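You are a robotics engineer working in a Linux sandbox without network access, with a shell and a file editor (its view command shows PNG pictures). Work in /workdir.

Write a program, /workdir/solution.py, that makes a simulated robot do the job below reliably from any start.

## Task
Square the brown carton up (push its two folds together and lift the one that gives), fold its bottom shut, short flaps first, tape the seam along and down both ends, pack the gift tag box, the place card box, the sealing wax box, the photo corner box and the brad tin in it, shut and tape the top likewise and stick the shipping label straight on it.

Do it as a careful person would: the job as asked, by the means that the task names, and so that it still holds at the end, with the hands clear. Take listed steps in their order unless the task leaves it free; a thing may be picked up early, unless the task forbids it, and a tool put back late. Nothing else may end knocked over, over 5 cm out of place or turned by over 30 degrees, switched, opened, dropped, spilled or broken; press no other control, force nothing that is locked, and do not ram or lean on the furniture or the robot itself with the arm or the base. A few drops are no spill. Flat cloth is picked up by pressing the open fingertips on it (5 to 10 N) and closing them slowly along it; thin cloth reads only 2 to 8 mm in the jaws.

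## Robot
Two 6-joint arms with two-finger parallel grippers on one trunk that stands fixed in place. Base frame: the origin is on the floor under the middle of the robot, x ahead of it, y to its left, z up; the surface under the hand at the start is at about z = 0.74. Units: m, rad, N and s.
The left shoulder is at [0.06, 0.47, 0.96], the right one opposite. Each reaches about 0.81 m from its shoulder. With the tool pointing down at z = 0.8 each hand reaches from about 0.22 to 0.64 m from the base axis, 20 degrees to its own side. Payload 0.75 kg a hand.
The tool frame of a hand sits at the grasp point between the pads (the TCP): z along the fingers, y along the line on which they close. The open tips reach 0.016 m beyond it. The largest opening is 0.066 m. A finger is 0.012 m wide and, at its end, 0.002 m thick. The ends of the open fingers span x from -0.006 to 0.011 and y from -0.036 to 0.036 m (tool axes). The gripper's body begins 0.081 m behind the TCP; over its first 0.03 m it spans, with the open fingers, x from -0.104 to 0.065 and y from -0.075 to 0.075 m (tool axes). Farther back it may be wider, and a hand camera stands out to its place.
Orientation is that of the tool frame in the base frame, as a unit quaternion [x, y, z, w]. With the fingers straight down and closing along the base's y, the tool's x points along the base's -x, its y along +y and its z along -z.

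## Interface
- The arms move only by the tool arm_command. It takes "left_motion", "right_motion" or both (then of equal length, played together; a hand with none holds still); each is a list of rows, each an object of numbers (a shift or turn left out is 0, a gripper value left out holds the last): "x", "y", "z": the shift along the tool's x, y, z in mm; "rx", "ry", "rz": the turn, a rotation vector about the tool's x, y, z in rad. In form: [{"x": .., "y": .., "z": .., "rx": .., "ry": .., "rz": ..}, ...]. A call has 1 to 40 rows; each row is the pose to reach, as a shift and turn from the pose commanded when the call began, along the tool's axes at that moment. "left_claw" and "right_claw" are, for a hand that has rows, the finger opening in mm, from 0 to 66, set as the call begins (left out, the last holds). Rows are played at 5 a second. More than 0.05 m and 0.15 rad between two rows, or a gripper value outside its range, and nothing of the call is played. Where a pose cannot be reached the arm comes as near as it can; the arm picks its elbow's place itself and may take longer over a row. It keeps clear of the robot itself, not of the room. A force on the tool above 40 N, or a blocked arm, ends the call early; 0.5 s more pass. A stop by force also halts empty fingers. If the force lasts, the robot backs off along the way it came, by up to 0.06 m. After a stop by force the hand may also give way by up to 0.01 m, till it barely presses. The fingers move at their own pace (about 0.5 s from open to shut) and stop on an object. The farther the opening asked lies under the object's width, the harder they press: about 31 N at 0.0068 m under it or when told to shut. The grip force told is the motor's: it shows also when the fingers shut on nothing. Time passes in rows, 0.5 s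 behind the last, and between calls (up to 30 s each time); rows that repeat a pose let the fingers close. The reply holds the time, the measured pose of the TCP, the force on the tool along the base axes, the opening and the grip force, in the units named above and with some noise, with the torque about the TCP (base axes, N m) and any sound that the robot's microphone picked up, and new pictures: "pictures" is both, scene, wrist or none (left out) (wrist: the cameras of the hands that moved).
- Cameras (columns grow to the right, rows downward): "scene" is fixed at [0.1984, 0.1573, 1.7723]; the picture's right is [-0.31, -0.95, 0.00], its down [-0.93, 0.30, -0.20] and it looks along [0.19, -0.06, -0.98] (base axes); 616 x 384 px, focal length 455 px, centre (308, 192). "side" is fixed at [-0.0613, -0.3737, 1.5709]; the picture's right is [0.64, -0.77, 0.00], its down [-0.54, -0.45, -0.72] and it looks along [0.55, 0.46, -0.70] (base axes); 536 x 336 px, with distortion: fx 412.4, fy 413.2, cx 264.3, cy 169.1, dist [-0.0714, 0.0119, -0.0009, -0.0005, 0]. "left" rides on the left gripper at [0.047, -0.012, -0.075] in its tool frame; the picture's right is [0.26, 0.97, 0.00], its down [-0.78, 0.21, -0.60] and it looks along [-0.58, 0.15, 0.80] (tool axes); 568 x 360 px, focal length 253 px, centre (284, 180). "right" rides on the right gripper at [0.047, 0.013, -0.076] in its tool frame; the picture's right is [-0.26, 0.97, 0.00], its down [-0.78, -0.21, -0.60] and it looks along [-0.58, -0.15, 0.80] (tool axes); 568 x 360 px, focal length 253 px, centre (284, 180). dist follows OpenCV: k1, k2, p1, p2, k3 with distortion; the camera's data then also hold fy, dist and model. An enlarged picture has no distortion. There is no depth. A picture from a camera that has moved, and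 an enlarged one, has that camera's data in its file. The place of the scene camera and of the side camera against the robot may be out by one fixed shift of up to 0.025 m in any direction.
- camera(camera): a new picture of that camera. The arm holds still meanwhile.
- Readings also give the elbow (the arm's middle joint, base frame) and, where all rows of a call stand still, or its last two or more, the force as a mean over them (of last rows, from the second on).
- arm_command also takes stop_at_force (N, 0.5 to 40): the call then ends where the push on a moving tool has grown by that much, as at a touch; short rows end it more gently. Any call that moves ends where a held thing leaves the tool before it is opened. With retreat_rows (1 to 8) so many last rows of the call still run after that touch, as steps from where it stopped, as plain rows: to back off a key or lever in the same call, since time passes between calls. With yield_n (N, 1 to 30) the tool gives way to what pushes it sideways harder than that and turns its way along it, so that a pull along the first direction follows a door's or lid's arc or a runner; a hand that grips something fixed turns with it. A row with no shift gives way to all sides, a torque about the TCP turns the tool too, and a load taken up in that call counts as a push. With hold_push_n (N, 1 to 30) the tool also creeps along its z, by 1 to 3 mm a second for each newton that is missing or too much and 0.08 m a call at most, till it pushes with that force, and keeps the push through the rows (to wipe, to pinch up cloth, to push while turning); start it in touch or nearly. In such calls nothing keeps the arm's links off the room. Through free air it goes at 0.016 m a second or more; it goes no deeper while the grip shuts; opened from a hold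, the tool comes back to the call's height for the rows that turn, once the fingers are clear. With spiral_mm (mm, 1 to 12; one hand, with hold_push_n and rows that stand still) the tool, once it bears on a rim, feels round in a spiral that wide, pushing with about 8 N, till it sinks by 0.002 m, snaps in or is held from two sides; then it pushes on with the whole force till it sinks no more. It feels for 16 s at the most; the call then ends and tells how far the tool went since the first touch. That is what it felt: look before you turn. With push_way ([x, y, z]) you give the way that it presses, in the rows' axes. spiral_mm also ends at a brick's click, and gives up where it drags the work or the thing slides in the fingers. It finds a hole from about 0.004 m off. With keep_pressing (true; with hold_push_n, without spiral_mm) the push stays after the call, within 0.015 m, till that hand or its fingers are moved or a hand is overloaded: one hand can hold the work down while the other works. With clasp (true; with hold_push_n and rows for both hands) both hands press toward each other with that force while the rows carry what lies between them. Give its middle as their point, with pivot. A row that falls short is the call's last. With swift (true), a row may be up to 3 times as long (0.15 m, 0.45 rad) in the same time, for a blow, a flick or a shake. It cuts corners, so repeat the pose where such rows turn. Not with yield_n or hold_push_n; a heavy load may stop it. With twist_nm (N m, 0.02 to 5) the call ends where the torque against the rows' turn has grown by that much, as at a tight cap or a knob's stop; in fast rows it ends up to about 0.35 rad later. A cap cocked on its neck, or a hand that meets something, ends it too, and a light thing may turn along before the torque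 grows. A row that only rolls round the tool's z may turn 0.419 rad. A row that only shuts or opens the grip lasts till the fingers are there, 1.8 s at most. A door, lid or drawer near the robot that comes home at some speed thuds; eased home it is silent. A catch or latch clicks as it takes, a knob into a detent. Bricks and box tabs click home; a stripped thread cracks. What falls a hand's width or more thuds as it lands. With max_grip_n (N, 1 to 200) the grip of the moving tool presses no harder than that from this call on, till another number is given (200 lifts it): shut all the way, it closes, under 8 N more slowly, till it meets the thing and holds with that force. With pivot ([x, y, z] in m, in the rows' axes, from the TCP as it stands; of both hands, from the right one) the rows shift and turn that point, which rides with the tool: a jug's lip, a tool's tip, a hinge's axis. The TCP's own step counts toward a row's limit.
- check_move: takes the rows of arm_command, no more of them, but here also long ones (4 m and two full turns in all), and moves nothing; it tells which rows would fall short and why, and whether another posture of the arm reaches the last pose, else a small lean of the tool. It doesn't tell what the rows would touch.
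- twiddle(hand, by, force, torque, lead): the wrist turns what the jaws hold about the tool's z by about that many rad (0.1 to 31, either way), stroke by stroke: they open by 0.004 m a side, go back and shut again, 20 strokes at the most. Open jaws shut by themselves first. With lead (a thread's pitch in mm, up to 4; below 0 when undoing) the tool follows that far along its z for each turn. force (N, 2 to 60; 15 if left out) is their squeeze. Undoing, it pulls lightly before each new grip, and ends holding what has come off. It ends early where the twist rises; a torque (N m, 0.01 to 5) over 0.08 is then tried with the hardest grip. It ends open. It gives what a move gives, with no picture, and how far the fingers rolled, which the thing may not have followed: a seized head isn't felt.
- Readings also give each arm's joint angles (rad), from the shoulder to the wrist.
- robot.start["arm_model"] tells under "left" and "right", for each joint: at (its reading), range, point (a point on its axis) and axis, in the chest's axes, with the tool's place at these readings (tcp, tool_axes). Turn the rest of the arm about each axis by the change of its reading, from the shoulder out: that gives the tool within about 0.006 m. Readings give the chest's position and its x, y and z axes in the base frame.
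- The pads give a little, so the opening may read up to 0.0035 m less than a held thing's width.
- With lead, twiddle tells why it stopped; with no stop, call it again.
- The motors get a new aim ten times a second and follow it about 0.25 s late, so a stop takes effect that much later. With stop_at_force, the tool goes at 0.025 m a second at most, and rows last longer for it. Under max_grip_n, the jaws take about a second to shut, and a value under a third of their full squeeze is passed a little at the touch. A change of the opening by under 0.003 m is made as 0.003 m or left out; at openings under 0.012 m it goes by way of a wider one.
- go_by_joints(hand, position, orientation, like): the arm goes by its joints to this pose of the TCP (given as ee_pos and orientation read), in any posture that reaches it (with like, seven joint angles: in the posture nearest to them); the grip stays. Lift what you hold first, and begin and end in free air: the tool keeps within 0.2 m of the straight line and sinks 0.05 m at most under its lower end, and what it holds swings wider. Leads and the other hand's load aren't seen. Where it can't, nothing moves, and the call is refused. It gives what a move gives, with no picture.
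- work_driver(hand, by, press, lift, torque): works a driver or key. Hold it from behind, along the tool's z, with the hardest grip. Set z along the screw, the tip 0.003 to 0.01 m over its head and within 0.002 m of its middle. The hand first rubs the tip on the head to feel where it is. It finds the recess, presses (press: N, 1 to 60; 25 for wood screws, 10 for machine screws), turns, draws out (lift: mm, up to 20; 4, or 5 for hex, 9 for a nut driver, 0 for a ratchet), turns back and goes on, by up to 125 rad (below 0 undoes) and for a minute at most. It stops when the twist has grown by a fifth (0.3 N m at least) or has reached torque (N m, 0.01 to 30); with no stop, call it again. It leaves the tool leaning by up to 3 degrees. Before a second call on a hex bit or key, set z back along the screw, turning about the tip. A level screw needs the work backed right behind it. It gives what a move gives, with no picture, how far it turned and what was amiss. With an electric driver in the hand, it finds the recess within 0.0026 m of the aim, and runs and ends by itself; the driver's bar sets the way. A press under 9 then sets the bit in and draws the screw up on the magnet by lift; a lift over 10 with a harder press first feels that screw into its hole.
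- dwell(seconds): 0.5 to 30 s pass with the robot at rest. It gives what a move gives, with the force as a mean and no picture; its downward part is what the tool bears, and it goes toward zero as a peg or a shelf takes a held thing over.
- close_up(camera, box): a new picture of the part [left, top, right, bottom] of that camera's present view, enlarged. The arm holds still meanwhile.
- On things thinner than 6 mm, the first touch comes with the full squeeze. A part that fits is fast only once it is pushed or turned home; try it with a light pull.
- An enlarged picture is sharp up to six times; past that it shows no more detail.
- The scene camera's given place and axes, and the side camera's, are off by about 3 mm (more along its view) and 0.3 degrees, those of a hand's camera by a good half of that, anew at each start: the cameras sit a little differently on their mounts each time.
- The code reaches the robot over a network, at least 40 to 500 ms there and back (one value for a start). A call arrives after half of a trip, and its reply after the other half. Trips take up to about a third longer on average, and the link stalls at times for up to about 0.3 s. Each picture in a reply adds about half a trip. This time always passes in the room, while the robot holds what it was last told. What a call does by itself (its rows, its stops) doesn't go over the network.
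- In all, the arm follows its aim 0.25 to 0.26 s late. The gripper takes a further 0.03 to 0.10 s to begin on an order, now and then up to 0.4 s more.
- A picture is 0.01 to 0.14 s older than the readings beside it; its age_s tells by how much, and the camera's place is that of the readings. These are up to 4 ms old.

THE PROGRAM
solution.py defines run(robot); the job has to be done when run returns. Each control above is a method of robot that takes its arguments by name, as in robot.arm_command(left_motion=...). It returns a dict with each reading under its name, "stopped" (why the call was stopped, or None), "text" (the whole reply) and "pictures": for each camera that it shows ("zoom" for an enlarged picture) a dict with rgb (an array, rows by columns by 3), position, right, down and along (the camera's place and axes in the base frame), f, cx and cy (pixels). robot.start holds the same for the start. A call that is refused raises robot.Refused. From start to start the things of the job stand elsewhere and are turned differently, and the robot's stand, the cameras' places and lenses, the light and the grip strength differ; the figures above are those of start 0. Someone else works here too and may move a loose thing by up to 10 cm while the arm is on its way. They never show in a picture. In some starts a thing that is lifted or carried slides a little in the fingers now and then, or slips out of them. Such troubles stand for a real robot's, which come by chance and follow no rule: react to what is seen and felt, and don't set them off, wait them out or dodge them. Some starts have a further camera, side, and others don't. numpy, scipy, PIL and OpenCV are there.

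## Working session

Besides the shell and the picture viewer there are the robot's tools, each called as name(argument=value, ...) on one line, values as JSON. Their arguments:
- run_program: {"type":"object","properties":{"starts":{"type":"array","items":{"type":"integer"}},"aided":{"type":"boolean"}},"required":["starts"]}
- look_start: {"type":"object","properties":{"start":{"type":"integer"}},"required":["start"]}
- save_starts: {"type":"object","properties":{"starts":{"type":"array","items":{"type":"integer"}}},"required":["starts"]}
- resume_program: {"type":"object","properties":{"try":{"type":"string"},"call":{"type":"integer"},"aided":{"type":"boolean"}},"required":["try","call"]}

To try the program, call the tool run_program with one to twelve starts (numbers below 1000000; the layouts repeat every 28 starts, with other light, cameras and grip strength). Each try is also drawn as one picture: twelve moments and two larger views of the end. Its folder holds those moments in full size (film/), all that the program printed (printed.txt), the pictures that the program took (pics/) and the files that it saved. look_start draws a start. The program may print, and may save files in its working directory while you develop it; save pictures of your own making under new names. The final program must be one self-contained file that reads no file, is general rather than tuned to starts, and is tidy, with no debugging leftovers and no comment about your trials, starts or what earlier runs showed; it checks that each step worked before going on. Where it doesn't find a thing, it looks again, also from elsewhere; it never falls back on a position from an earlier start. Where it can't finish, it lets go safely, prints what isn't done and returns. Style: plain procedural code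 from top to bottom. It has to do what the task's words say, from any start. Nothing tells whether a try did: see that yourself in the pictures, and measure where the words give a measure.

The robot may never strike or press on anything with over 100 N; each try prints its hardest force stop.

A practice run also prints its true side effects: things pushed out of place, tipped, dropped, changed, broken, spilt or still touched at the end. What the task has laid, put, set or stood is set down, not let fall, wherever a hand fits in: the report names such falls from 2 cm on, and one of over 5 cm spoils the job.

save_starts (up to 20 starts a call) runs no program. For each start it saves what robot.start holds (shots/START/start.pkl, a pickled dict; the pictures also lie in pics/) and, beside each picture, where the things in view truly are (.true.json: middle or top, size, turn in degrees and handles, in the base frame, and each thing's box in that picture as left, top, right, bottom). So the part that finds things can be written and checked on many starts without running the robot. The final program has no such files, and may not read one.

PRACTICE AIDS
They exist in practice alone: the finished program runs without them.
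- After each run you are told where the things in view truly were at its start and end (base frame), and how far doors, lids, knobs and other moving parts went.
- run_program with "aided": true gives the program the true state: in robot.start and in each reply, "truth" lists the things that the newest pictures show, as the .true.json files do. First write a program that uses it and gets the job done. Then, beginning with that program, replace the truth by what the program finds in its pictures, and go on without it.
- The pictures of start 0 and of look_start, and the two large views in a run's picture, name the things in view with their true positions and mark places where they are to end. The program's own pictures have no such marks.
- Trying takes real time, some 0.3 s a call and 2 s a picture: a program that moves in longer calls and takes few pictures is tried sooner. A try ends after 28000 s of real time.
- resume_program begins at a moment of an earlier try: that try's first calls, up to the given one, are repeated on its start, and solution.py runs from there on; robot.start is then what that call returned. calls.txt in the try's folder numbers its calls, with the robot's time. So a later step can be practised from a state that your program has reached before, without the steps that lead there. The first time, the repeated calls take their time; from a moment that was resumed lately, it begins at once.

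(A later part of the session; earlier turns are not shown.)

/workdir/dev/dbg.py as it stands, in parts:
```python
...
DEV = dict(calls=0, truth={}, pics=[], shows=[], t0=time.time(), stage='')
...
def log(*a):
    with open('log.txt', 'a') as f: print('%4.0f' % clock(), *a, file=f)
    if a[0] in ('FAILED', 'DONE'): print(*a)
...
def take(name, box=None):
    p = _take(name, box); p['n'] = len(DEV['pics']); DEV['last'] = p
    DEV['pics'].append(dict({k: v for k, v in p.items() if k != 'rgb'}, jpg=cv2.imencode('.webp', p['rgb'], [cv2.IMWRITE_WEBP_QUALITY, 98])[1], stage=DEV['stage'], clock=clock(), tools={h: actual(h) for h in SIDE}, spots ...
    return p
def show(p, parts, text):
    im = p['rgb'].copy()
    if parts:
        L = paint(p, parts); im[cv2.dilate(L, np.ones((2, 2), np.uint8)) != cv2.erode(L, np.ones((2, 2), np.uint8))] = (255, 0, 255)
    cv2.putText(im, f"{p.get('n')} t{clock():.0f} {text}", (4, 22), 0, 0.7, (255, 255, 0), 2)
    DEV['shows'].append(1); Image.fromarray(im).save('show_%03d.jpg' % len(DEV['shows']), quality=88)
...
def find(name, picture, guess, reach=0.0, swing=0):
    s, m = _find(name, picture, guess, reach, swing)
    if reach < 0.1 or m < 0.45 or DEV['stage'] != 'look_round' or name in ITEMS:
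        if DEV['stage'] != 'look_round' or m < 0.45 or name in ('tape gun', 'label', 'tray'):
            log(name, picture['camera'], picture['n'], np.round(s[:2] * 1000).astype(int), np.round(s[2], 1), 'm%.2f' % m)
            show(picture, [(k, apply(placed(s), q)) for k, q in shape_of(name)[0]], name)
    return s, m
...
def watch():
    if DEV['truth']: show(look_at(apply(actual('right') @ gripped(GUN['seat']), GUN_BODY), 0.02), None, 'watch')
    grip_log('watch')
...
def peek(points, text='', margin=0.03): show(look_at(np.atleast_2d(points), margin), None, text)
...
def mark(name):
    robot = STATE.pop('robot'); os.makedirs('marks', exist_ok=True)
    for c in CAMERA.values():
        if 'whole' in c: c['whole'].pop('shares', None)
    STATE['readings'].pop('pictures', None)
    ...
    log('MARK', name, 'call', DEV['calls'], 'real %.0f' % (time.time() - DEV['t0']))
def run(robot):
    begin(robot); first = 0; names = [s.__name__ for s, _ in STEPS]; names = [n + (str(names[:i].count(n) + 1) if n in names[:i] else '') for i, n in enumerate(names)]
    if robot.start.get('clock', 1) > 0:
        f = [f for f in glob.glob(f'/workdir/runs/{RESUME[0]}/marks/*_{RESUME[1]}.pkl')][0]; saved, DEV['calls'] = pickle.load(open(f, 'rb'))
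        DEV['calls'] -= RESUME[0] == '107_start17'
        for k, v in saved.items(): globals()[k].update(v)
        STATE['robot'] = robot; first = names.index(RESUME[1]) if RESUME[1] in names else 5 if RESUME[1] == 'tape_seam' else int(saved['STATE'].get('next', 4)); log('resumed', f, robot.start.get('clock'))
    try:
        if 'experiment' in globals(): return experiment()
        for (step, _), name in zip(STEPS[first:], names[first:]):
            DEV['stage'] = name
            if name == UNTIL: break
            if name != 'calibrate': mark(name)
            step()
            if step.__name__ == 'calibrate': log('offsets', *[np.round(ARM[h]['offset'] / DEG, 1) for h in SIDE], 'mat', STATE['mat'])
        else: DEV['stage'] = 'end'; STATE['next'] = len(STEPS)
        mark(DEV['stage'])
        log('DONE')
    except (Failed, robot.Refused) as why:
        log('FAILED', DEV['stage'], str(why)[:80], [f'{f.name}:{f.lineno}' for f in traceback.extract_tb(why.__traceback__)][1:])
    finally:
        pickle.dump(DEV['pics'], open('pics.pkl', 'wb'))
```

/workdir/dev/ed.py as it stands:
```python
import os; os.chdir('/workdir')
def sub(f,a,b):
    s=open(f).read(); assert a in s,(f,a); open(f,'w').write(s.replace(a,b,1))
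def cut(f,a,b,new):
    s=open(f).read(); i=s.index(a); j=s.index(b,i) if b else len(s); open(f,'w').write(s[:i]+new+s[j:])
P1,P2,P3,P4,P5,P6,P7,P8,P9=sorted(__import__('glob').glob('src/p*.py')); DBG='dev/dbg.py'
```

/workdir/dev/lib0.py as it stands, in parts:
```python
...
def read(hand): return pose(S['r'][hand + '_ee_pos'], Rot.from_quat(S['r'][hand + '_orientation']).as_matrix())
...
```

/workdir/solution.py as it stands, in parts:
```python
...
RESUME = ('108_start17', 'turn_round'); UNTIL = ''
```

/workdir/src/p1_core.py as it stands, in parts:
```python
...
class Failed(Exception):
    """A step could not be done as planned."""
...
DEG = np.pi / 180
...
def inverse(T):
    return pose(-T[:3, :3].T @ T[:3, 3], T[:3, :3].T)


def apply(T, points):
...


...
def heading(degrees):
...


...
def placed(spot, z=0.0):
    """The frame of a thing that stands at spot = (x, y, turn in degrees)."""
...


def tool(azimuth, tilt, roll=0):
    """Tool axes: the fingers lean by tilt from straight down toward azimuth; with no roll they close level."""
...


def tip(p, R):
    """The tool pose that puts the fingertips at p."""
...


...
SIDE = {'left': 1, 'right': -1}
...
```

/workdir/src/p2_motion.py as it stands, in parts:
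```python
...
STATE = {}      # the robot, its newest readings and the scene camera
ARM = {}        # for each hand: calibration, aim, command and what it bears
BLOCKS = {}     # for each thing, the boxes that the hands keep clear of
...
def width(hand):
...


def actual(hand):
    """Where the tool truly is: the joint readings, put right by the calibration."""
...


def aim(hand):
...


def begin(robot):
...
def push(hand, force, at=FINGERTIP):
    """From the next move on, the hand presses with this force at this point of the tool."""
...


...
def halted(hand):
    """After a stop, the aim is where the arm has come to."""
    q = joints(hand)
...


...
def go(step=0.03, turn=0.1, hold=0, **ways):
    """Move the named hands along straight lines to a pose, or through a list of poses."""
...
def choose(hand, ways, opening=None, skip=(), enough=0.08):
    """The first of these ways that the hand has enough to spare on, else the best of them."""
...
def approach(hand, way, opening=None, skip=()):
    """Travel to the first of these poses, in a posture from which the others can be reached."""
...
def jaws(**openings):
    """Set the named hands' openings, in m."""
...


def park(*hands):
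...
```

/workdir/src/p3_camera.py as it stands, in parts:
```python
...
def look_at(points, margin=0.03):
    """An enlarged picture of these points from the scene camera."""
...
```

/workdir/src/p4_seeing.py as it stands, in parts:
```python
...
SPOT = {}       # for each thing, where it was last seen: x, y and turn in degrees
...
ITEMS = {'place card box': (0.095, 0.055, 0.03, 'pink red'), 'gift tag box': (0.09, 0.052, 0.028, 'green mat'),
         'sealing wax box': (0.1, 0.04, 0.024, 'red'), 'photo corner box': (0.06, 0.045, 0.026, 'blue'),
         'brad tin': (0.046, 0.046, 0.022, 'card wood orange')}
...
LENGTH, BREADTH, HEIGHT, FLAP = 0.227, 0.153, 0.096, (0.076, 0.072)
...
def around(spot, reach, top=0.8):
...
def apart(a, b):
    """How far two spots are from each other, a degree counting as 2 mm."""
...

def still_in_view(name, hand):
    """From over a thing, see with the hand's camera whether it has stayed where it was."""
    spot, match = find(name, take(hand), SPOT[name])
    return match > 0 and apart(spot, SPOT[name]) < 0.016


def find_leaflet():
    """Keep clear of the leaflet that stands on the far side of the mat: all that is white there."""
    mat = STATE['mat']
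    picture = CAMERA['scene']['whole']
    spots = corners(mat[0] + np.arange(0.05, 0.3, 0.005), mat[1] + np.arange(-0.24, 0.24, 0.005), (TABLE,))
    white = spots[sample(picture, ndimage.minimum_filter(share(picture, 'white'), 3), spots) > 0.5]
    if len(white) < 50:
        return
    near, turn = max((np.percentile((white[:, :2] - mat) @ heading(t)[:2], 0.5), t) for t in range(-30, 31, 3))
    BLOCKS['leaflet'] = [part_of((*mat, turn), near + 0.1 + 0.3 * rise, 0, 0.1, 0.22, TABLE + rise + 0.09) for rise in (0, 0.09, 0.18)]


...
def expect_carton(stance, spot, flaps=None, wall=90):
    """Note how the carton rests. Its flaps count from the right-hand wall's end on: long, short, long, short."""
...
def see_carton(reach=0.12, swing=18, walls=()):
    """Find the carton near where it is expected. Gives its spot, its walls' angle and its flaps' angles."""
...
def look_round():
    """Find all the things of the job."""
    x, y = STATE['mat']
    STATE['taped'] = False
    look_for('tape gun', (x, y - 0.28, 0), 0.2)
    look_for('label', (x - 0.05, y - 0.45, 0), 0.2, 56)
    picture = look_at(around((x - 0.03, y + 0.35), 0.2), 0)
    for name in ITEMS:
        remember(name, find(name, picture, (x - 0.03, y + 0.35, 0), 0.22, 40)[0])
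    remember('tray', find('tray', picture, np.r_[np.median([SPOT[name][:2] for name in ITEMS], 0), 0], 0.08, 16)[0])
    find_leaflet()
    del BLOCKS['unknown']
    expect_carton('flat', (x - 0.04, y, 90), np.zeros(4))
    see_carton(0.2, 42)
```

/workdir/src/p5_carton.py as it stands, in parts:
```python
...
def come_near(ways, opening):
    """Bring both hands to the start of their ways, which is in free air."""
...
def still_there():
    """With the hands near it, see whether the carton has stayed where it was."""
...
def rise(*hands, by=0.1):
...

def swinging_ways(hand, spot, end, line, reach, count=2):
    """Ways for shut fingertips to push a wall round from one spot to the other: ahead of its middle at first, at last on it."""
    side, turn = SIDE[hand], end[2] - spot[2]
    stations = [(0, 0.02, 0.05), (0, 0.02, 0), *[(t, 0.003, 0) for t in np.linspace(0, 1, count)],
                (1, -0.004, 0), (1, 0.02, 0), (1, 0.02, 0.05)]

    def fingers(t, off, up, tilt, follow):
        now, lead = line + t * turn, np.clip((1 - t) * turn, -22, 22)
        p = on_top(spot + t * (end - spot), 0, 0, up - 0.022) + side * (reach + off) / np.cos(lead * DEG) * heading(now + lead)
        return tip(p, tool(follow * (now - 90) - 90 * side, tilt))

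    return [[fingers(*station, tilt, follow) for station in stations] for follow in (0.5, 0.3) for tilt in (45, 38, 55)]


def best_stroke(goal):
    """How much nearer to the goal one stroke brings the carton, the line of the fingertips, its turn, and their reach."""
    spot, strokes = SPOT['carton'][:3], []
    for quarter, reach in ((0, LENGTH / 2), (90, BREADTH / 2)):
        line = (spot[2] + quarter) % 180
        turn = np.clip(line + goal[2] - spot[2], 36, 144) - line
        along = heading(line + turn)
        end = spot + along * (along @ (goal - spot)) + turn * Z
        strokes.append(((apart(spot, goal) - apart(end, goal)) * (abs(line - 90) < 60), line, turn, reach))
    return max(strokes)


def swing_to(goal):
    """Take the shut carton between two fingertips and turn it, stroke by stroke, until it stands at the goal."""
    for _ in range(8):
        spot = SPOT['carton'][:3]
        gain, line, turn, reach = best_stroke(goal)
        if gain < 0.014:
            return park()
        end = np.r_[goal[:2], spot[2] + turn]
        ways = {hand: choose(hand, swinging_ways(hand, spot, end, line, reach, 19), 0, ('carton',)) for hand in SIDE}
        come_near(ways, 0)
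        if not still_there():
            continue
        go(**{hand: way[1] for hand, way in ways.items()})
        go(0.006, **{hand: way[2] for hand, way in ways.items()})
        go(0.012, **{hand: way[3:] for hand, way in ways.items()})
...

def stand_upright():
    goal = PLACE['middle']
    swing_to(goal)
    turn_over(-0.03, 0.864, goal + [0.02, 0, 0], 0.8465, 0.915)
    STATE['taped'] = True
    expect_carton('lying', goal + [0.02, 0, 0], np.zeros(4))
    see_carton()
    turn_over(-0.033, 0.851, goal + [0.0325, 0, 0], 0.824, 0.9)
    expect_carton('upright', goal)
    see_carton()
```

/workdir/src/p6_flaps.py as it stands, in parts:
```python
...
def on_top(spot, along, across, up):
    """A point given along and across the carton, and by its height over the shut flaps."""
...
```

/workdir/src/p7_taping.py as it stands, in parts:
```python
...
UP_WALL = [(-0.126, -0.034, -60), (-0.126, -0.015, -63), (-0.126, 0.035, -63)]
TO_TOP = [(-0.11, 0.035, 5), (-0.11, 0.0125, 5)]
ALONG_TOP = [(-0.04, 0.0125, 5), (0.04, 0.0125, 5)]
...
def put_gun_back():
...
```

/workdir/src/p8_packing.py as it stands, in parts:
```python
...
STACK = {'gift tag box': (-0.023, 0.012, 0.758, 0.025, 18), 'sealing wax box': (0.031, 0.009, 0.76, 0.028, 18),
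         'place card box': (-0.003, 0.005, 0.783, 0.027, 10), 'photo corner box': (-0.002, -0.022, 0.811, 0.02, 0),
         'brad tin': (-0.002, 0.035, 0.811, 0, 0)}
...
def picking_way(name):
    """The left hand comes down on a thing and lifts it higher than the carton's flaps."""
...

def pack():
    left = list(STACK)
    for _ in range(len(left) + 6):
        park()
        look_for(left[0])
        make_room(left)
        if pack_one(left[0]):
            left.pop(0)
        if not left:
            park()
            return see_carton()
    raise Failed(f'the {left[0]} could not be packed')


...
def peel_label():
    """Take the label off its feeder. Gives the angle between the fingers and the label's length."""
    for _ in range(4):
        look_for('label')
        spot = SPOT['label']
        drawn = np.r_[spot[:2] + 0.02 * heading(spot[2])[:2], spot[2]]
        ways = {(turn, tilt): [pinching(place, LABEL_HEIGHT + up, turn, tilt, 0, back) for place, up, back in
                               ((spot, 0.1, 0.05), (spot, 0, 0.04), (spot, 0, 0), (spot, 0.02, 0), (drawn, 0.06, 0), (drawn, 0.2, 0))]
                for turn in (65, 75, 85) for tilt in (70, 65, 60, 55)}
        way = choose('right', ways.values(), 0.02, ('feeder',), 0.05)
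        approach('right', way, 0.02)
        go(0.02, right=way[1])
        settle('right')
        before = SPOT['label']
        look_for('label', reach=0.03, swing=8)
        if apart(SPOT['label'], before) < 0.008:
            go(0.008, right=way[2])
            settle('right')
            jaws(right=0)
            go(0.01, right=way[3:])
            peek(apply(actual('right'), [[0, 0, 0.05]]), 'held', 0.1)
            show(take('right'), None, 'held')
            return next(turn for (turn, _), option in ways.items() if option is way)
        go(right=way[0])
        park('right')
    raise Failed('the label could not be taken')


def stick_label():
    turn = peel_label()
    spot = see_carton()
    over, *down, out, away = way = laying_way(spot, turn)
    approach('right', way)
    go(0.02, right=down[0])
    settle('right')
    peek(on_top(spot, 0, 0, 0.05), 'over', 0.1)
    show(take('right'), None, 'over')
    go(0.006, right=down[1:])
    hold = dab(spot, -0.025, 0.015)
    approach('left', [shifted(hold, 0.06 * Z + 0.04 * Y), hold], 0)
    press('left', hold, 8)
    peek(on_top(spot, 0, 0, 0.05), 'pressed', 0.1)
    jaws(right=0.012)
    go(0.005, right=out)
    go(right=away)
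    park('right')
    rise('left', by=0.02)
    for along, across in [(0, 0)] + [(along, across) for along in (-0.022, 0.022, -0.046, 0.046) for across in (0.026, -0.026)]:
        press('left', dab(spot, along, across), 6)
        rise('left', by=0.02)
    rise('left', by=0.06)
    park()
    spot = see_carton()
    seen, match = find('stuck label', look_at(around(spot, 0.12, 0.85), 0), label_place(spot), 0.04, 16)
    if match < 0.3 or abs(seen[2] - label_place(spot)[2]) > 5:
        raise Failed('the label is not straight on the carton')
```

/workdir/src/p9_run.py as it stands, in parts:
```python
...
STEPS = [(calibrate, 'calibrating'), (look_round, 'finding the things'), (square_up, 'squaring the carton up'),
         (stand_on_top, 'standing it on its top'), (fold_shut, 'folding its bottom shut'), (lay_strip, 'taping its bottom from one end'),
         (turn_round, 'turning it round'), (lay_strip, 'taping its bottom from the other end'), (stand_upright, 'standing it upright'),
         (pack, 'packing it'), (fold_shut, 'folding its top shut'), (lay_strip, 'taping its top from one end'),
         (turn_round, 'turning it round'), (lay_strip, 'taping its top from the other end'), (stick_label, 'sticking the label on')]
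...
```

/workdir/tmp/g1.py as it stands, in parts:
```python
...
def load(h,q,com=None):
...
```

View /workdir/tmp/a.png

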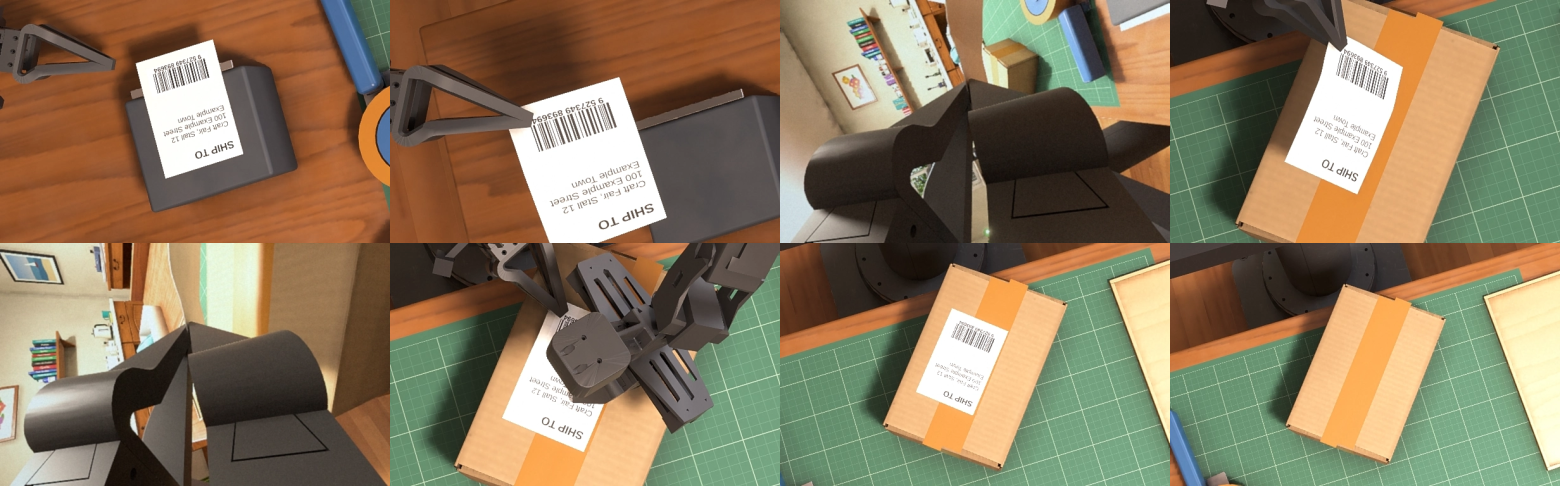

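```bash
cd /workdir
python3 - <<'E'
exec(open('/workdir/dev/ed.py').read())
sub(P7, "TO_TOP = [(-0.11, 0.035, 5), (-0.11, 0.0125, 5)]", "TO_TOP = [(-0.108, 0.035, 5), (-0.101, 0.0125, 5)]")
sub(P7, "    watch()\n", "")
sub(P8, """            peek(apply(actual('right'), [[0, 0, 0.05]]), 'held', 0.1)
            show(take('right'), None, 'held')
""", "")
sub(P8, """    peek(on_top(spot, 0, 0, 0.05), 'over', 0.1)
    show(take('right'), None, 'over')
""", "")
sub(P8, """    peek(on_top(spot, 0, 0, 0.05), 'pressed', 0.1)
""", "")
cut(P5, "def swinging_ways", "def stand_upright", '''def swinging_ways(hand, spot, end, line, reach, count=2):
    """Ways for shut fingertips to push a wall round, ahead of its middle, then close in on it and shift it to the end spot."""
    side, turn = SIDE[hand], end[2] - spot[2]
    stations = [(0, 0, 0.02, 0.05), (0, 0, 0.02, 0), *[(t, 0, 0.003, 0) for t in np.linspace(0, 1, count)],
                (1, 0, -0.004, 0), (1, 1, -0.004, 0), (1, 1, 0.02, 0), (1, 1, 0.02, 0.05)]

    def fingers(turned, shift, off, up, tilt, follow):
        now, lead = line + turned * turn, np.clip((1 - turned) * turn, -22, 22)
        p = on_top(spot + shift * (end - spot), 0, 0, up - 0.022) + side * (reach + off) / np.cos(lead * DEG) * heading(now + lead)
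        return tip(p, tool(follow * (now - 90) - 90 * side, tilt))

    return [[fingers(*station, tilt, follow) for station in stations] for follow in (0.5, 0.3) for tilt in (45, 38, 55)]


def best_stroke(goal):
    """How much nearer to the goal one stroke brings the carton, the line of the fingertips, their reach, and where it ends."""
    spot, strokes = SPOT['carton'][:3], []
    for quarter, reach in ((0, LENGTH / 2), (90, BREADTH / 2)):
        line = (spot[2] + quarter) % 180
        turn = np.clip(line + goal[2] - spot[2], 36, 144) - line
        along = heading(line + turn)
        end = spot + along * (along @ (goal - spot)) + turn * Z
        strokes.append(((apart(spot, goal) - apart(end, goal)) * (abs(line - 90) < 62), line, reach, end))
    return max(strokes, key=lambda stroke: stroke[0])


def swing_to(goal):
    """Take the carton between two fingertips and turn it, stroke by stroke, until it stands at the goal."""
    for _ in range(9):
        gain, line, reach, end = best_stroke(goal)
        if gain < 0.014:
            return park()
        ways = {hand: choose(hand, swinging_ways(hand, SPOT['carton'][:3], end, line, reach, 19), 0, ('carton',)) for hand in SIDE}
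        come_near(ways, 0)
        if not still_there():
            continue
        go(**{hand: way[1] for hand, way in ways.items()})
        go(0.006, **{hand: way[2] for hand, way in ways.items()})
        go(0.012, **{hand: way[3:] for hand, way in ways.items()})
        expect_carton(STATE['stance'], end)
        see_carton()
    raise Failed('the carton could not be turned round')


''')
cut(P4, "def still_in_view", "def find_leaflet", '''def still_in_view(name, hand):
    """From over a thing, see whether it has stayed where it was: with the hand's camera or, in doubt, the scene camera."""
    before = SPOT[name]
    for look in (lambda: take(hand), lambda: look_at(around(before, 0.1), 0)):
        spot, match = find(name, look(), before)
        along, across, _ = np.abs(apply(inverse(placed(before)), np.r_[spot[:2], 0]))
        if match > 0.15 and along < 0.012 and across < 0.005 and abs(spot[2] - before[2]) < 8:
            return True
    return False


''')
sub(P4, "    del BLOCKS['unknown']\n", "    BLOCKS.pop('unknown', None)\n")
sub(P8, """def pack():
    left = list(STACK)
    for _ in range(len(left) + 6):
""", """def pack():
    left = STATE.setdefault('to pack', list(STACK))
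    for _ in range(len(left) + 6):
""")
cut(P9, "def run(robot)", None, '''def let_go():
    """After a mishap: stop pressing, put down what the hands hold, and take them away."""
    for hand in SIDE:
        push(hand, np.zeros(3))
        halted(hand)
    for hand in SIDE:
        if len(ARM[hand]['held']):
            rise(hand, by=0.06)
            put_gun_back() if hand == 'right' else put_thing_back()
        else:
            jaws(**{hand: min(width(hand) + 0.02, 0.066)})
            rise(hand, by=np.clip(1 - aim(hand)[2, 3], 0.02, 0.14))
        park(hand)


def attempt(step):
    """Do a step. Gives the reason if it fails."""
    try:
        step()
    except (Failed, STATE['robot'].Refused) as why:
        return str(why)


def run(robot):
    begin(robot)
    for number, (step, _) in enumerate(STEPS):
        for _ in range(3):
            trouble = attempt(step)
            if not trouble:
                break
            attempt(let_go)
        else:
            print(f'Stopped, as {trouble}. Not done: ' + ', '.join(name for _, name in STEPS[number:]) + '.')
            return
''')
sub(P8, "def pack():", '''def put_thing_back():
    name = STATE['to pack'][0]
    over, down, up = picking_way(name)
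    approach('left', [up, down])
    go(0.015, left=down)
    ARM['left']['held'] = np.zeros((0, 3))
    jaws(left=min(0.066, ITEMS[name][1] + 0.016))
    go(left=up)


def pack():''')
cut(DBG, "def run(robot):", None, '''def attempt(step):
    try: step()
    except (Failed, STATE['robot'].Refused) as why:
        log('FAILED', DEV['stage'], step.__name__, str(why)[:80], [f'{f.name}:{f.lineno}' for f in traceback.extract_tb(why.__traceback__)][1:]); return str(why)
def run(robot):
    begin(robot); first = 0; names = [s.__name__ for s, _ in STEPS]; names = [n + (str(names[:i].count(n) + 1) if n in names[:i] else '') for i, n in enumerate(names)]
    if robot.start.get('clock', 1) > 0:
        f = [f for f in glob.glob(f'/workdir/runs/{RESUME[0]}/marks/*_{RESUME[1]}.pkl')][0]; saved, DEV['calls'] = pickle.load(open(f, 'rb'))
        for k, v in saved.items(): globals()[k].update(v)
        STATE['robot'] = robot; first = names.index(RESUME[1]) if RESUME[1] in names else int(saved['STATE'].get('next', 4)); log('resumed', f, robot.start.get('clock'))
    try:
        if 'experiment' in globals(): return experiment()
        for (step, _), name in zip(STEPS[first:], names[first:]):
            DEV['stage'] = name
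            if name == UNTIL: break
            if name != 'calibrate': mark(name)
            for _ in range(3):
                if not attempt(step): break
                attempt(let_go)
            else: return
            if step.__name__ == 'calibrate': log('offsets', *[np.round(ARM[h]['offset'] / DEG, 1) for h in SIDE], 'mat', STATE['mat'])
        else: DEV['stage'] = 'end'; STATE['next'] = len(STEPS)
        mark(DEV['stage'])
        log('DONE')
    finally:
        pickle.dump(DEV['pics'], open('pics.pkl', 'wb'))
''')
E
./mk
```

```text
(no output)
```

run_program(starts=[0,1,2,3], aided=true)

```text
start 0: the program ran to its end; ended at 1483 s after 877 calls; force stops 0; side effects: none; picture: runs/110_start0/film.png
truly, at the start (base frame, m): gift tag box middle [0.537, 0.411, 0.759], turned -97.0 degrees; brown carton inside top [0.349, 0.089, 0.818], turned -76.0 degrees; place card box middle [0.531, 0.321, 0.76], turned -91.0 degrees; sealing wax box middle [0.402, 0.42, 0.757], turned -91.0 degrees; photo corner box middle [0.421, 0.329, 0.758], turned -97.0 degrees; brad tin middle [0.341, 0.334, 0.756], turned -94.0 degrees; shipping label middle [0.472, -0.36, 0.815], turned -111.0 degrees; order tray middle [0.449, 0.372, 0.745], turned -94.0 degrees; brown carton back bottom flap middle [0.344, -0.067, 0.751], turned to 0.0 degrees (shut 90.0, open 0.0); brown carton back wall middle [0.427, -0.046, 0.751], turned to 178.0 degrees (shut 90.0, open 0.0); brown carton front bottom flap middle [0.306, 0.078, 0.742], turned to 0.0 degrees (shut 90.0, open 0.0); brown carton left bottom flap middle [0.301, 0.113, 0.748], turned to 0.0 degrees (shut 90.0, open 0.0); brown carton left wall middle [0.381, 0.134, 0.748], turned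 to 2.0 degrees (shut 90.0, open 0.0); brown carton back top flap middle [0.511, -0.024, 0.751], turned to 0.0 degrees (shut 90.0, open 0.0); blue tape gun middle [0.456, -0.211, 0.769], turned -1.0 degrees; brown carton left top flap middle [0.461, 0.154, 0.748], turned to 0.0 degrees (shut 90.0, open 0.0)
truly, at the end (base frame, m): brown carton middle [0.422, 0.096, 0.864], turned 138.0 degrees; gift tag box middle [0.537, 0.411, 0.759], turned -97.0 degrees; brown carton inside top [0.371, 0.039, 0.906], turned 138.0 degrees; place card box middle [0.531, 0.321, 0.76], turned -91.0 degrees; sealing wax box middle [0.402, 0.42, 0.757], turned -91.0 degrees; photo corner box middle [0.421, 0.329, 0.758], turned -97.0 degrees; brad tin middle [0.341, 0.334, 0.756], turned -94.0 degrees; shipping label middle [0.472, -0.36, 0.815], turned -111.0 degrees
truly, parts that move: brown carton back bottom flap turns from 90 (shut) to 0 (open) degrees: 0 at the start, -1.5 to 90.5 on the way, 90.5 at the end; brown carton back wall turns from 90 (shut) to 0 (open) degrees: 178 at the start, 54.7 to 178 on the way, 92.6 at the end; brown carton front bottom flap turns from 90 (shut) to 0 (open) degrees: 0 at the start, -1.4 to 90.5 on the way, 90.4 at the end; brown carton left bottom flap turns from 90 (shut) to 0 (open) degrees: 0 at the start, 0 to 159.8 on the way, 94.3 at the end; brown carton left wall turns from 90 (shut) to 0 (open) degrees: 2 at the start, 2 to 125.3 on the way, 87.4 at the end; brown carton back top flap turns from 90 (shut) to 0 (open) degrees: 0 at the start, 0 to 2.1 on the way, 1.5 at the end; brown carton left top flap turns from 90 (shut) to 0 (open) degrees: 0 at the start, 0 to 0 on the way, -0 at the end; brown carton front top flap turns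 from 90 (shut) to 0 (open) degrees: 0 at the start, -0.2 to 1.3 on the way, -0.2 at the end
FAILED lay_strip2 lay_strip the tape does not hold ['lay_strip:1741']
FAILED lay_strip2 lay_strip the tape does not hold ['lay_strip:1741']
FAILED lay_strip2 lay_strip the tape does not hold ['lay_strip:1741']

start 1: the program crashed; ended at 762 s after 397 calls; force stops 1, the hardest at 45 N; side effects: order carton back bottom is still touched; order carton front bottom is still touched; order tape gun is still touched; picture: runs/110_start1/film.png
truly, at the start (base frame, m): brown carton middle [0.418, 0.033, 0.742], turned -77.0 degrees; gift tag box middle [0.518, 0.333, 0.759], turned -92.0 degrees; brown carton inside top [0.377, 0.023, 0.818], turned -77.0 degrees; place card box middle [0.52, 0.243, 0.76], turned -86.0 degrees; sealing wax box middle [0.383, 0.33, 0.757], turned -86.0 degrees; photo corner box middle [0.41, 0.241, 0.758], turned -92.0 degrees; brad tin middle [0.33, 0.239, 0.756], turned -89.0 degrees; shipping label middle [0.352, -0.47, 0.815], turned -78.0 degrees; brown carton back bottom flap middle [0.368, -0.133, 0.751], turned to 0.0 degrees (shut 90.0, open 0.0); brown carton front bottom flap middle [0.334, 0.013, 0.742], turned to 0.0 degrees (shut 90.0, open 0.0); brown carton left bottom flap middle [0.33, 0.048, 0.748], turned to 0.0 degrees (shut 90.0, open 0.0); order tray middle [0.434, 0.286, 0.745], turned -89.0 degrees; brown carton back wall middle [0.452, -0.113, 0.751], turned to 178.0 degrees (shut 90.0, open 0.0); brown carton left wall middle [0.41, 0.067, 0.748], turned to 2.0 degrees (shut 90.0, open 0.0); brown carton back top flap middle [0.536, -0.094, 0.751], turned to 0.0 degrees (shut 90.0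, open 0.0); brown carton left top flap middle [0.491, 0.086, 0.748], turned to 0.0 degrees (shut 90.0, open 0.0)
truly, at the end (base frame, m): brown carton middle [0.278, 0.209, 0.877], turned -160.0 degrees; gift tag box middle [0.518, 0.333, 0.759], turned -92.0 degrees; brown carton inside top [0.295, 0.135, 0.922], turned -160.0 degrees; place card box middle [0.52, 0.243, 0.76], turned -86.0 degrees; sealing wax box middle [0.383, 0.33, 0.757], turned -86.0 degrees; photo corner box middle [0.414, 0.259, 0.758], turned -105.0 degrees; brad tin middle [0.328, 0.247, 0.756], turned -86.0 degrees; shipping label middle [0.352, -0.47, 0.815], turned -79.0 degrees; brown carton right bottom flap middle [0.225, 0.108, 0.899], turned to 103.7 degrees (shut 90.0, open 0.0); brown carton right wall middle [0.197, 0.098, 0.858], turned to 87.4 degrees (shut 90.0, open 0.0); blue tape gun middle [0.634, -0.346, 1.169], turned -174.0 degrees; brown carton back bottom flap middle [0.3, 0.096, 0.927], turned to 90.7 degrees (shut 90.0, open 0.0); brown carton front bottom flap middle [0.281, 0.171, 0.925], turned to 90.7 degrees (shut 90.0, open 0.0); brown carton back wall middle [0.322, 0.062, 0.882], turned to 92.6 degrees (shut 90.0, open 0.0); brown carton left bottom flap middle [0.362, 0.16, 0.929], turned to 103.6 degrees (shut 90.0, open 0.0); brown carton back top flap middle [0.34, 0.064, 0.798], turned to 0.8 degrees (shut 90.0, open 0.0)
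truly, parts that move: brown carton back bottom flap turns from 90 (shut) to 0 (open) degrees: 0 at the start, -1.5 to 90.7 on the way, 90.7 at the end; brown carton front bottom flap turns from 90 (shut) to 0 (open) degrees: 0 at the start, -1.4 to 90.8 on the way, 90.7 at the end; brown carton left bottom flap turns from 90 (shut) to 0 (open) degrees: 0 at the start, 0 to 160.5 on the way, 103.6 at the end; brown carton back wall turns from 90 (shut) to 0 (open) degrees: 178 at the start, 57.5 to 178 on the way, 92.6 at the end; brown carton left wall turns from 90 (shut) to 0 (open) degrees: 2 at the start, 2 to 122.5 on the way, 87.4 at the end; brown carton back top flap turns from 90 (shut) to 0 (open) degrees: 0 at the start, -1.9 to 2.1 on the way, 0.8 at the end; brown carton left top flap turns from 90 (shut) to 0 (open) degrees: 0 at the start, 0 to 0 on the way, -0 at the end; brown carton front top flap turns from 90 (shut) to 0 (open) degrees: 0 at the start, 0 to 4.3 on the way, 1.7 at the end
FAILED lay_strip2 lay_strip stopped in row 4 (right hand): the force on the tool passed its limit at 45 N (t ['lay_strip:1738', 'put_gun_back:1654', 'play:2016', 'play:391', 'carry_on:404']
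FAILED lay_strip2 lay_strip stopped in row 3 (right hand): the arm was blocked; the commanded pose is now th ['lay_strip:1737', 'run_tape:1705', 'roll:1681', 'go:433', 'play:2016', 'play:391', 'carry_on:404']
Traceback (most recent call last):
  File "solution.py", line 2066, in run
    if not attempt(step): break
           ~~~~~~~^^^^^^
  File "solution.py", line 2050, in attempt
    try: step()
         ~~~~^^
  File "solution.py", line 1737, in lay_strip
    run_tape()
    ~~~~~~~~^^
  File "solution.py", line 1693, in run_tape
    travel('right', taping_path(spot)[0])
                    ~~~~~~~~~~~~~~~~~^^^
TypeError: 'NoneType' object is not subscriptable

start 2: the program ran to its end; ended at 1523 s after 796 calls; force stops 1, the hardest at 46 N; side effects: none; picture: runs/110_start2/film.png
truly, at the start (base frame, m): brown carton middle [0.413, 0.141, 0.742], turned -96.0 degrees; gift tag box middle [0.502, 0.438, 0.759], turned -91.0 degrees; brown carton inside top [0.371, 0.145, 0.818], turned -96.0 degrees; place card box middle [0.505, 0.348, 0.76], turned -85.0 degrees; sealing wax box middle [0.367, 0.433, 0.757], turned -85.0 degrees; photo corner box middle [0.396, 0.344, 0.758], turned -91.0 degrees; brad tin middle [0.316, 0.341, 0.756], turned -88.0 degrees; shipping label middle [0.409, -0.375, 0.815], turned -106.0 degrees; brown carton back bottom flap middle [0.312, 0.001, 0.751], turned to 0.0 degrees (shut 90.0, open 0.0); brown carton right bottom flap middle [0.312, -0.035, 0.744], turned to -0.0 degrees (shut 90.0, open 0.0); brown carton back wall middle [0.398, -0.008, 0.751], turned to 178.0 degrees (shut 90.0, open 0.0); brown carton right wall middle [0.394, -0.043, 0.744], turned to 2.0 degrees (shut 90.0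, open 0.0); brown carton front bottom flap middle [0.327, 0.15, 0.742], turned to 0.0 degrees (shut 90.0, open 0.0); brown carton left bottom flap middle [0.334, 0.184, 0.748], turned to 0.0 degrees (shut 90.0, open 0.0); brown carton left wall middle [0.416, 0.176, 0.748], turned to 2.0 degrees (shut 90.0, open 0.0); brown carton back top flap middle [0.484, -0.017, 0.751], turned to 0.0 degrees (shut 90.0, open 0.0)
truly, at the end (base frame, m): brown carton middle [0.424, 0.1, 0.79], turned -40.0 degrees; gift tag box middle [0.35, 0.043, 0.76], turned 139.0 degrees; brown carton inside top [0.375, 0.041, 0.748], turned -40.0 degrees; place card box middle [0.372, 0.034, 0.787], turned 143.0 degrees; sealing wax box middle [0.389, 0.01, 0.758], turned 142.0 degrees; photo corner box middle [0.389, 0.053, 0.815], turned 142.0 degrees; brad tin middle [0.357, 0.01, 0.813], turned 145.0 degrees; shipping label middle [0.365, 0.03, 0.84], turned -128.0 degrees; label feeder middle [0.434, -0.382, 0.777], turned -106.0 degrees
truly, parts that move: brown carton back bottom flap turns from 90 (shut) to 0 (open) degrees: 0 at the start, -1.5 to 90.5 on the way, 90 at the end; brown carton right bottom flap turns from 90 (shut) to 0 (open) degrees: -0 at the start, -0 to 162.4 on the way, 89.7 at the end; brown carton back wall turns from 90 (shut) to 0 (open) degrees: 178 at the start, 53.3 to 178 on the way, 92.6 at the end; brown carton right wall turns from 90 (shut) to 0 (open) degrees: 2 at the start, 2 to 126.7 on the way, 87.4 at the end; brown carton front bottom flap turns from 90 (shut) to 0 (open) degrees: 0 at the start, -1.4 to 90.5 on the way, 90 at the end; brown carton left bottom flap turns from 90 (shut) to 0 (open) degrees: 0 at the start, -1 to 165.3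 on the way, 89.7 at the end; brown carton left wall turns from 90 (shut) to 0 (open) degrees: 2 at the start, 2 to 126.7 on the way, 87.4 at the end; brown carton back top flap turns from 90 (shut) to 0 (open) degrees: 0 at the start, -2.9 to 90.5 on the way, 90.4 at the end
FAILED square_up square_up stopped (left hand): the force on the tool passed its limit at 46 N (the reading ['square_up:1271', 'park:531', 'travel:365', 'hop:339']
DONE

start 3: the program ran to its end; ended at 187 s after 122 calls; force stops 1, the hardest at 41 N; side effects: none; picture: runs/110_start3/film.png
truly, at the start (base frame, m): brown carton middle [0.384, 0.128, 0.742], turned -77.0 degrees; gift tag box middle [0.52, 0.437, 0.759], turned -92.0 degrees; brown carton inside top [0.343, 0.118, 0.818], turned -77.0 degrees; place card box middle [0.522, 0.347, 0.76], turned -86.0 degrees; sealing wax box middle [0.385, 0.434, 0.757], turned -86.0 degrees; photo corner box middle [0.412, 0.344, 0.758], turned -92.0 degrees; brad tin middle [0.332, 0.342, 0.756], turned -89.0 degrees; shipping label middle [0.397, -0.362, 0.815], turned -98.0 degrees; brown carton back bottom flap middle [0.334, -0.038, 0.751], turned to 0.0 degrees (shut 90.0, open 0.0); brown carton front bottom flap middle [0.3, 0.108, 0.742], turned to 0.0 degrees (shut 90.0, open 0.0); brown carton left bottom flap middle [0.296, 0.143, 0.748], turned to 0.0 degrees (shut 90.0, open 0.0); brown carton back wall middle [0.418, -0.018, 0.751], turned to 178.0 degrees (shut 90.0, open 0.0); order tray middle [0.436, 0.39, 0.745], turned -89.0 degrees; brown carton left wall middle [0.376, 0.162, 0.748], turned to 2.0 degrees (shut 90.0, open 0.0); brown carton back top flap middle [0.502, 0.002, 0.751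], turned to 0.0 degrees (shut 90.0, open 0.0); brown carton front top flap middle [0.468, 0.148, 0.742], turned to 0.0 degrees (shut 90.0, open 0.0)
truly, at the end (base frame, m): brown carton middle [0.31, 0.702, 0.762], turned -35.0 degrees; gift tag box middle [0.523, 0.439, 0.759], turned -92.0 degrees; brown carton inside top [0.268, 0.667, 0.83], turned -35.0 degrees; place card box middle [0.525, 0.349, 0.76], turned -85.0 degrees; sealing wax box middle [0.388, 0.436, 0.757], turned -86.0 degrees; photo corner box middle [0.415, 0.346, 0.758], turned -92.0 degrees; brad tin middle [0.335, 0.344, 0.756], turned -89.0 degrees; shipping label middle [0.397, -0.362, 0.815], turned -98.0 degrees; brown carton left wall middle [0.28, 0.722, 0.761], turned to 2.0 degrees (shut 90.0, open 0.0); brown carton left top flap middle [0.325, 0.79, 0.772], turned to 0.7 degrees (shut 90.0, open 0.0); brown carton left bottom flap middle [0.235, 0.653, 0.749], turned to 0.1 degrees (shut 90.0, open 0.0); brown carton front top flap middle [0.356, 0.773, 0.774], turned to -0.4 degrees (shut 90.0, open 0.0); brown carton front bottom flap middle [0.263, 0.631, 0.75], turned to 0.3 degrees (shut 90.0, open 0.0); brown carton back wall middle [0.428, 0.618, 0.8], turned to 178.0 degrees (shut 90.0, open 0.0); brown carton back top flap middle [0.475, 0.689, 0.813], turned to -0.7 degrees (shut 90.0, open 0.0); brown carton back bottom flap middle [0.381, 0.546, 0.788], turned to 0.0 degrees (shut 90.0, open 0.0)
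truly, parts that move: brown carton back bottom flap turns from 90 (shut) to 0 (open) degrees: 0 at the start, -0.1 to 0 on the way, 0 at the end; brown carton front bottom flap turns from 90 (shut) to 0 (open) degrees: 0 at the start, 0 to 0.3 on the way, 0.3 at the end; brown carton left bottom flap turns from 90 (shut) to 0 (open) degrees: 0 at the start, 0 to 0.1 on the way, 0.1 at the end; brown carton back wall turns from 90 (shut) to 0 (open) degrees: 178 at the start, 177.9 to 178 on the way, 178 at the end; brown carton left wall turns from 90 (shut) to 0 (open) degrees: 2 at the start, 2 to 2.1 on the way, 2 at the end; brown carton back top flap turns from 90 (shut) to 0 (open) degrees: 0 at the start, -0.7 to 0 on the way, -0.7 at the end; brown carton front top flap turns from 90 (shut) to 0 (open) degrees: 0 at the start, -0.4 to 0.4 on the way, -0.4 at the end; brown carton left top flap turns from 90 (shut) to 0 (open) degrees: 0 at the start, 0 to 0.7 on the way, 0.7 at the end
FAILED square_up square_up stopped in row 1 (left hand): the force on the tool passed its limit at 41 N (th ['square_up:1270', 'open_out:1243', 'let_down:518', 'play:2016', 'play:391', 'carry_on:404']
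FAILED square_up square_up the carton is not to be seen ['square_up:1273', 'see_carton:1090']
FAILED square_up square_up the carton is not to be seen ['square_up:1270', 'open_out:1240', 'still_there:1124', 'see_carton:1090']
```

```bash
cd /workdir; ./lg 110_start3 . 150 | head -30; cat runs/110_start3/moves.txt | cut -c1-110 | head -24; ./sh 110_start3 3 15 4 390
```

```text
  66 offsets [-0.   0.4 -0.4  0.4 -0.9 -1. ] [ 1.3  0.6 -0.2 -4.6  0.6  3.2] mat [0.486 0.05 ]
  66 MARK look_round call 39 real 31
  66 carton 19 flat [402  53] 104.0 [90  0  0  0  0] m0.95 d [-44   3] 
  66 carton 20 flat [402  53] 103.8 [90  0  0  0  0] m0.95 d [0 0] 
  66 MARK square_up call 46 real 36
  80 carton 21 flat [402  52] 103.8 [90  0  0  0  0] m0.59 d [ 0 -1] 
  89 carton 22 flat [405  88] 91.5 [90  0  0  0  0] m0.59 d [ 5 -3] 
  93 carton 23 flat [406  87] 91.2 [90  0  0  0  0] m0.60 d [ 0 -1] 
 101 carton 24 flat [400  92] 86.0 [90  0  0  0  0] m0.58 d [0 2] 
 107 carton 25 flat [400  92] 86.0 [90  0  0  0  0] m0.98 d [0 0] 
 114 STOP arm_command stopped in row 1 (left hand): the force on the tool passed its limit at 41  l [392 282 752] F[ 3 -1  1] r [362 -99 749] F[2 2 1]
 114 FAILED square_up square_up stopped in row 1 (left hand): the force on the tool passed its limit at 41 N (th ['square_up:1270', 'open_out:1243', '
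 133 carton 26 flat [400  95] 86.0 [90  0  0  0  0] m0.98 d [0 3] 
 156 carton 27 flat [130 311] 92.0 [90  0  0  0  0] m-0.08 d [-270  216] 
 156 carton 28 flat [136 316] 90.0 [90  0  0  0  0] m-0.02 d [6 5] 
 156 carton 29 flat [ 64 118] 103.0 [90  0  0  0  0] m0.00 d [-336   23] 
 156 carton 30 flat [ 63 119] 103.5 [90  0  0  0  0] m0.00 d [-2  1] 
 156 FAILED square_up square_up the carton is not to be seen ['square_up:1273', 'see_carton:1090']
 162 heard: thud
 172 carton 31 flat [ 77 335] 96.0 [90  0  0  0  0] m0.04 d [-324  240] 
 172 carton 32 flat [ 79 335] 96.0 [90  0  0  0  0] m0.00 d [3 0] 
 179 carton 33 flat [ 74 230] 88.0 [90  0  0  0  0] m0.00 d [-327  135] 
 179 carton 34 flat [ 74 231] 87.0 [90  0  0  0  0] m0.00 d [1 1] 
 179 FAILED square_up square_up the carton is not to be seen ['square_up:1270', 'open_out:1240', 'still_there:1124', 'see_carton:1090']
  80.4 49 l [386 121 817] err [ 1.1 -2.3  1.2] push [0. 0. 0.] F [-3.  3.  3.] w0.0
  80.4 49 r [419 -15 817] err [1.1 2.  1.3] push [0. 0. 0.] F [-8. -9.  2.] w0.0
  82.2 51 l [386 121 769] err [-1.1 -1.   1.1] push [0. 0. 0.] F [ 0. -3.  4.] w0.0
  82.2 51 r [419 -15 769] err [-2.2  0.3  1.4] push [0. 0. 0.] F [2. 2. 3.] w0.0
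  83.5 52 l [386 121 757] err [-3.9  4.7 -4.3] push [-0. -0. -6.] F [-3.  0. 19.] w0.0
  83.5 52 r [419 -15 757] err [-4.6 -3.6 -1.1] push [-0. -0. -6.] F [-2. -4. 24.] w0.0
  85.9 53 l [400 161 757] err [-5.7  1.6 -3.9] push [-0. -0. -6.] F [-13.   9.  17.] w0.0
  85.9 53 r [400  21 757] err [10.5 -7.6 -0.4] push [-0. -0. -6.] F [14.  9.  6.] w0.0
  87.1 54 l [406 159 757] err [-5.6  4.5 -3.8] push [-0. -0. -6.] F [-14.  12.  18.] w0.0
  87.1 54 r [390  28 757] err [ 19.1 -14.3   0.2] push [-0. -0. -6.] F [12.  1.  8.] w0.0
  88.7 55 l [406 159 837] err [0.2 2.3 0.9] push [0. 0. 0.] F [-1.  1. -7.] w0.0
  88.7 55 r [390  28 837] err [-0.6 -0.7 -0.9] push [0. 0. 0.] F [ 0.  0. -7.] w0.0
  93.0 59 l [404 158 817] err [-0.6  0.3 -1. ] push [0. 0. 0.] F [-0.  0.  3.] w0.0
  93.0 59 r [407  18 817] err [ 0.1 -0.3 -1.5] push [0. 0. 0.] F [-1. -0.  4.] w0.0
  94.8 61 l [404 158 769] err [-1.   0.7 -2. ] push [0. 0. 0.] F [ 2. -2.  3.] w0.0
  94.8 61 r [407  18 769] err [ 1.9 -0.1  1.3] push [0. 0. 0.] F [3. 3. 3.] w0.0
  96.0 62 l [404 158 757] err [-3.7  5.6 -4.1] push [-0. -0. -6.] F [-4.  2. 19.] w0.0
  96.0 62 r [407  18 757] err [-0.5 -2.9 -1.5] push [-0. -0. -6.] F [ 0. -0. 23.] w0.0
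  98.4 63 l [400 161 757] err [-0.7  2.8 -4.2] push [-0. -0. -6.] F [ 9. -8.  2.] w0.0
  98.4 63 r [400  21 757] err [ 7.3 -6.6 -0.5] push [-0. -0. -6.] F [ 7.  3. 12.] w0.0
  99.5 64 l [401 158 757] err [-1.9  5.5 -4.1] push [-0. -0. -6.] F [-6. 10.  8.] w0.0
  99.5 64 r [393  27 757] err [ 14.1 -12.3  -0.3] push [-0. -0. -6.] F [  1. -12.  14.] w0.0
 101.0 65 l [401 158 837] err [1.8 0.  2.9] push [0. 0. 0.] F [-1.  1. -8.] w0.0
 101.0 65 r [393  27 837] err [ 1.3  0.4 -0.3] push [0. 0. 0.] F [-0.  1. -6.] w0.0
12
```

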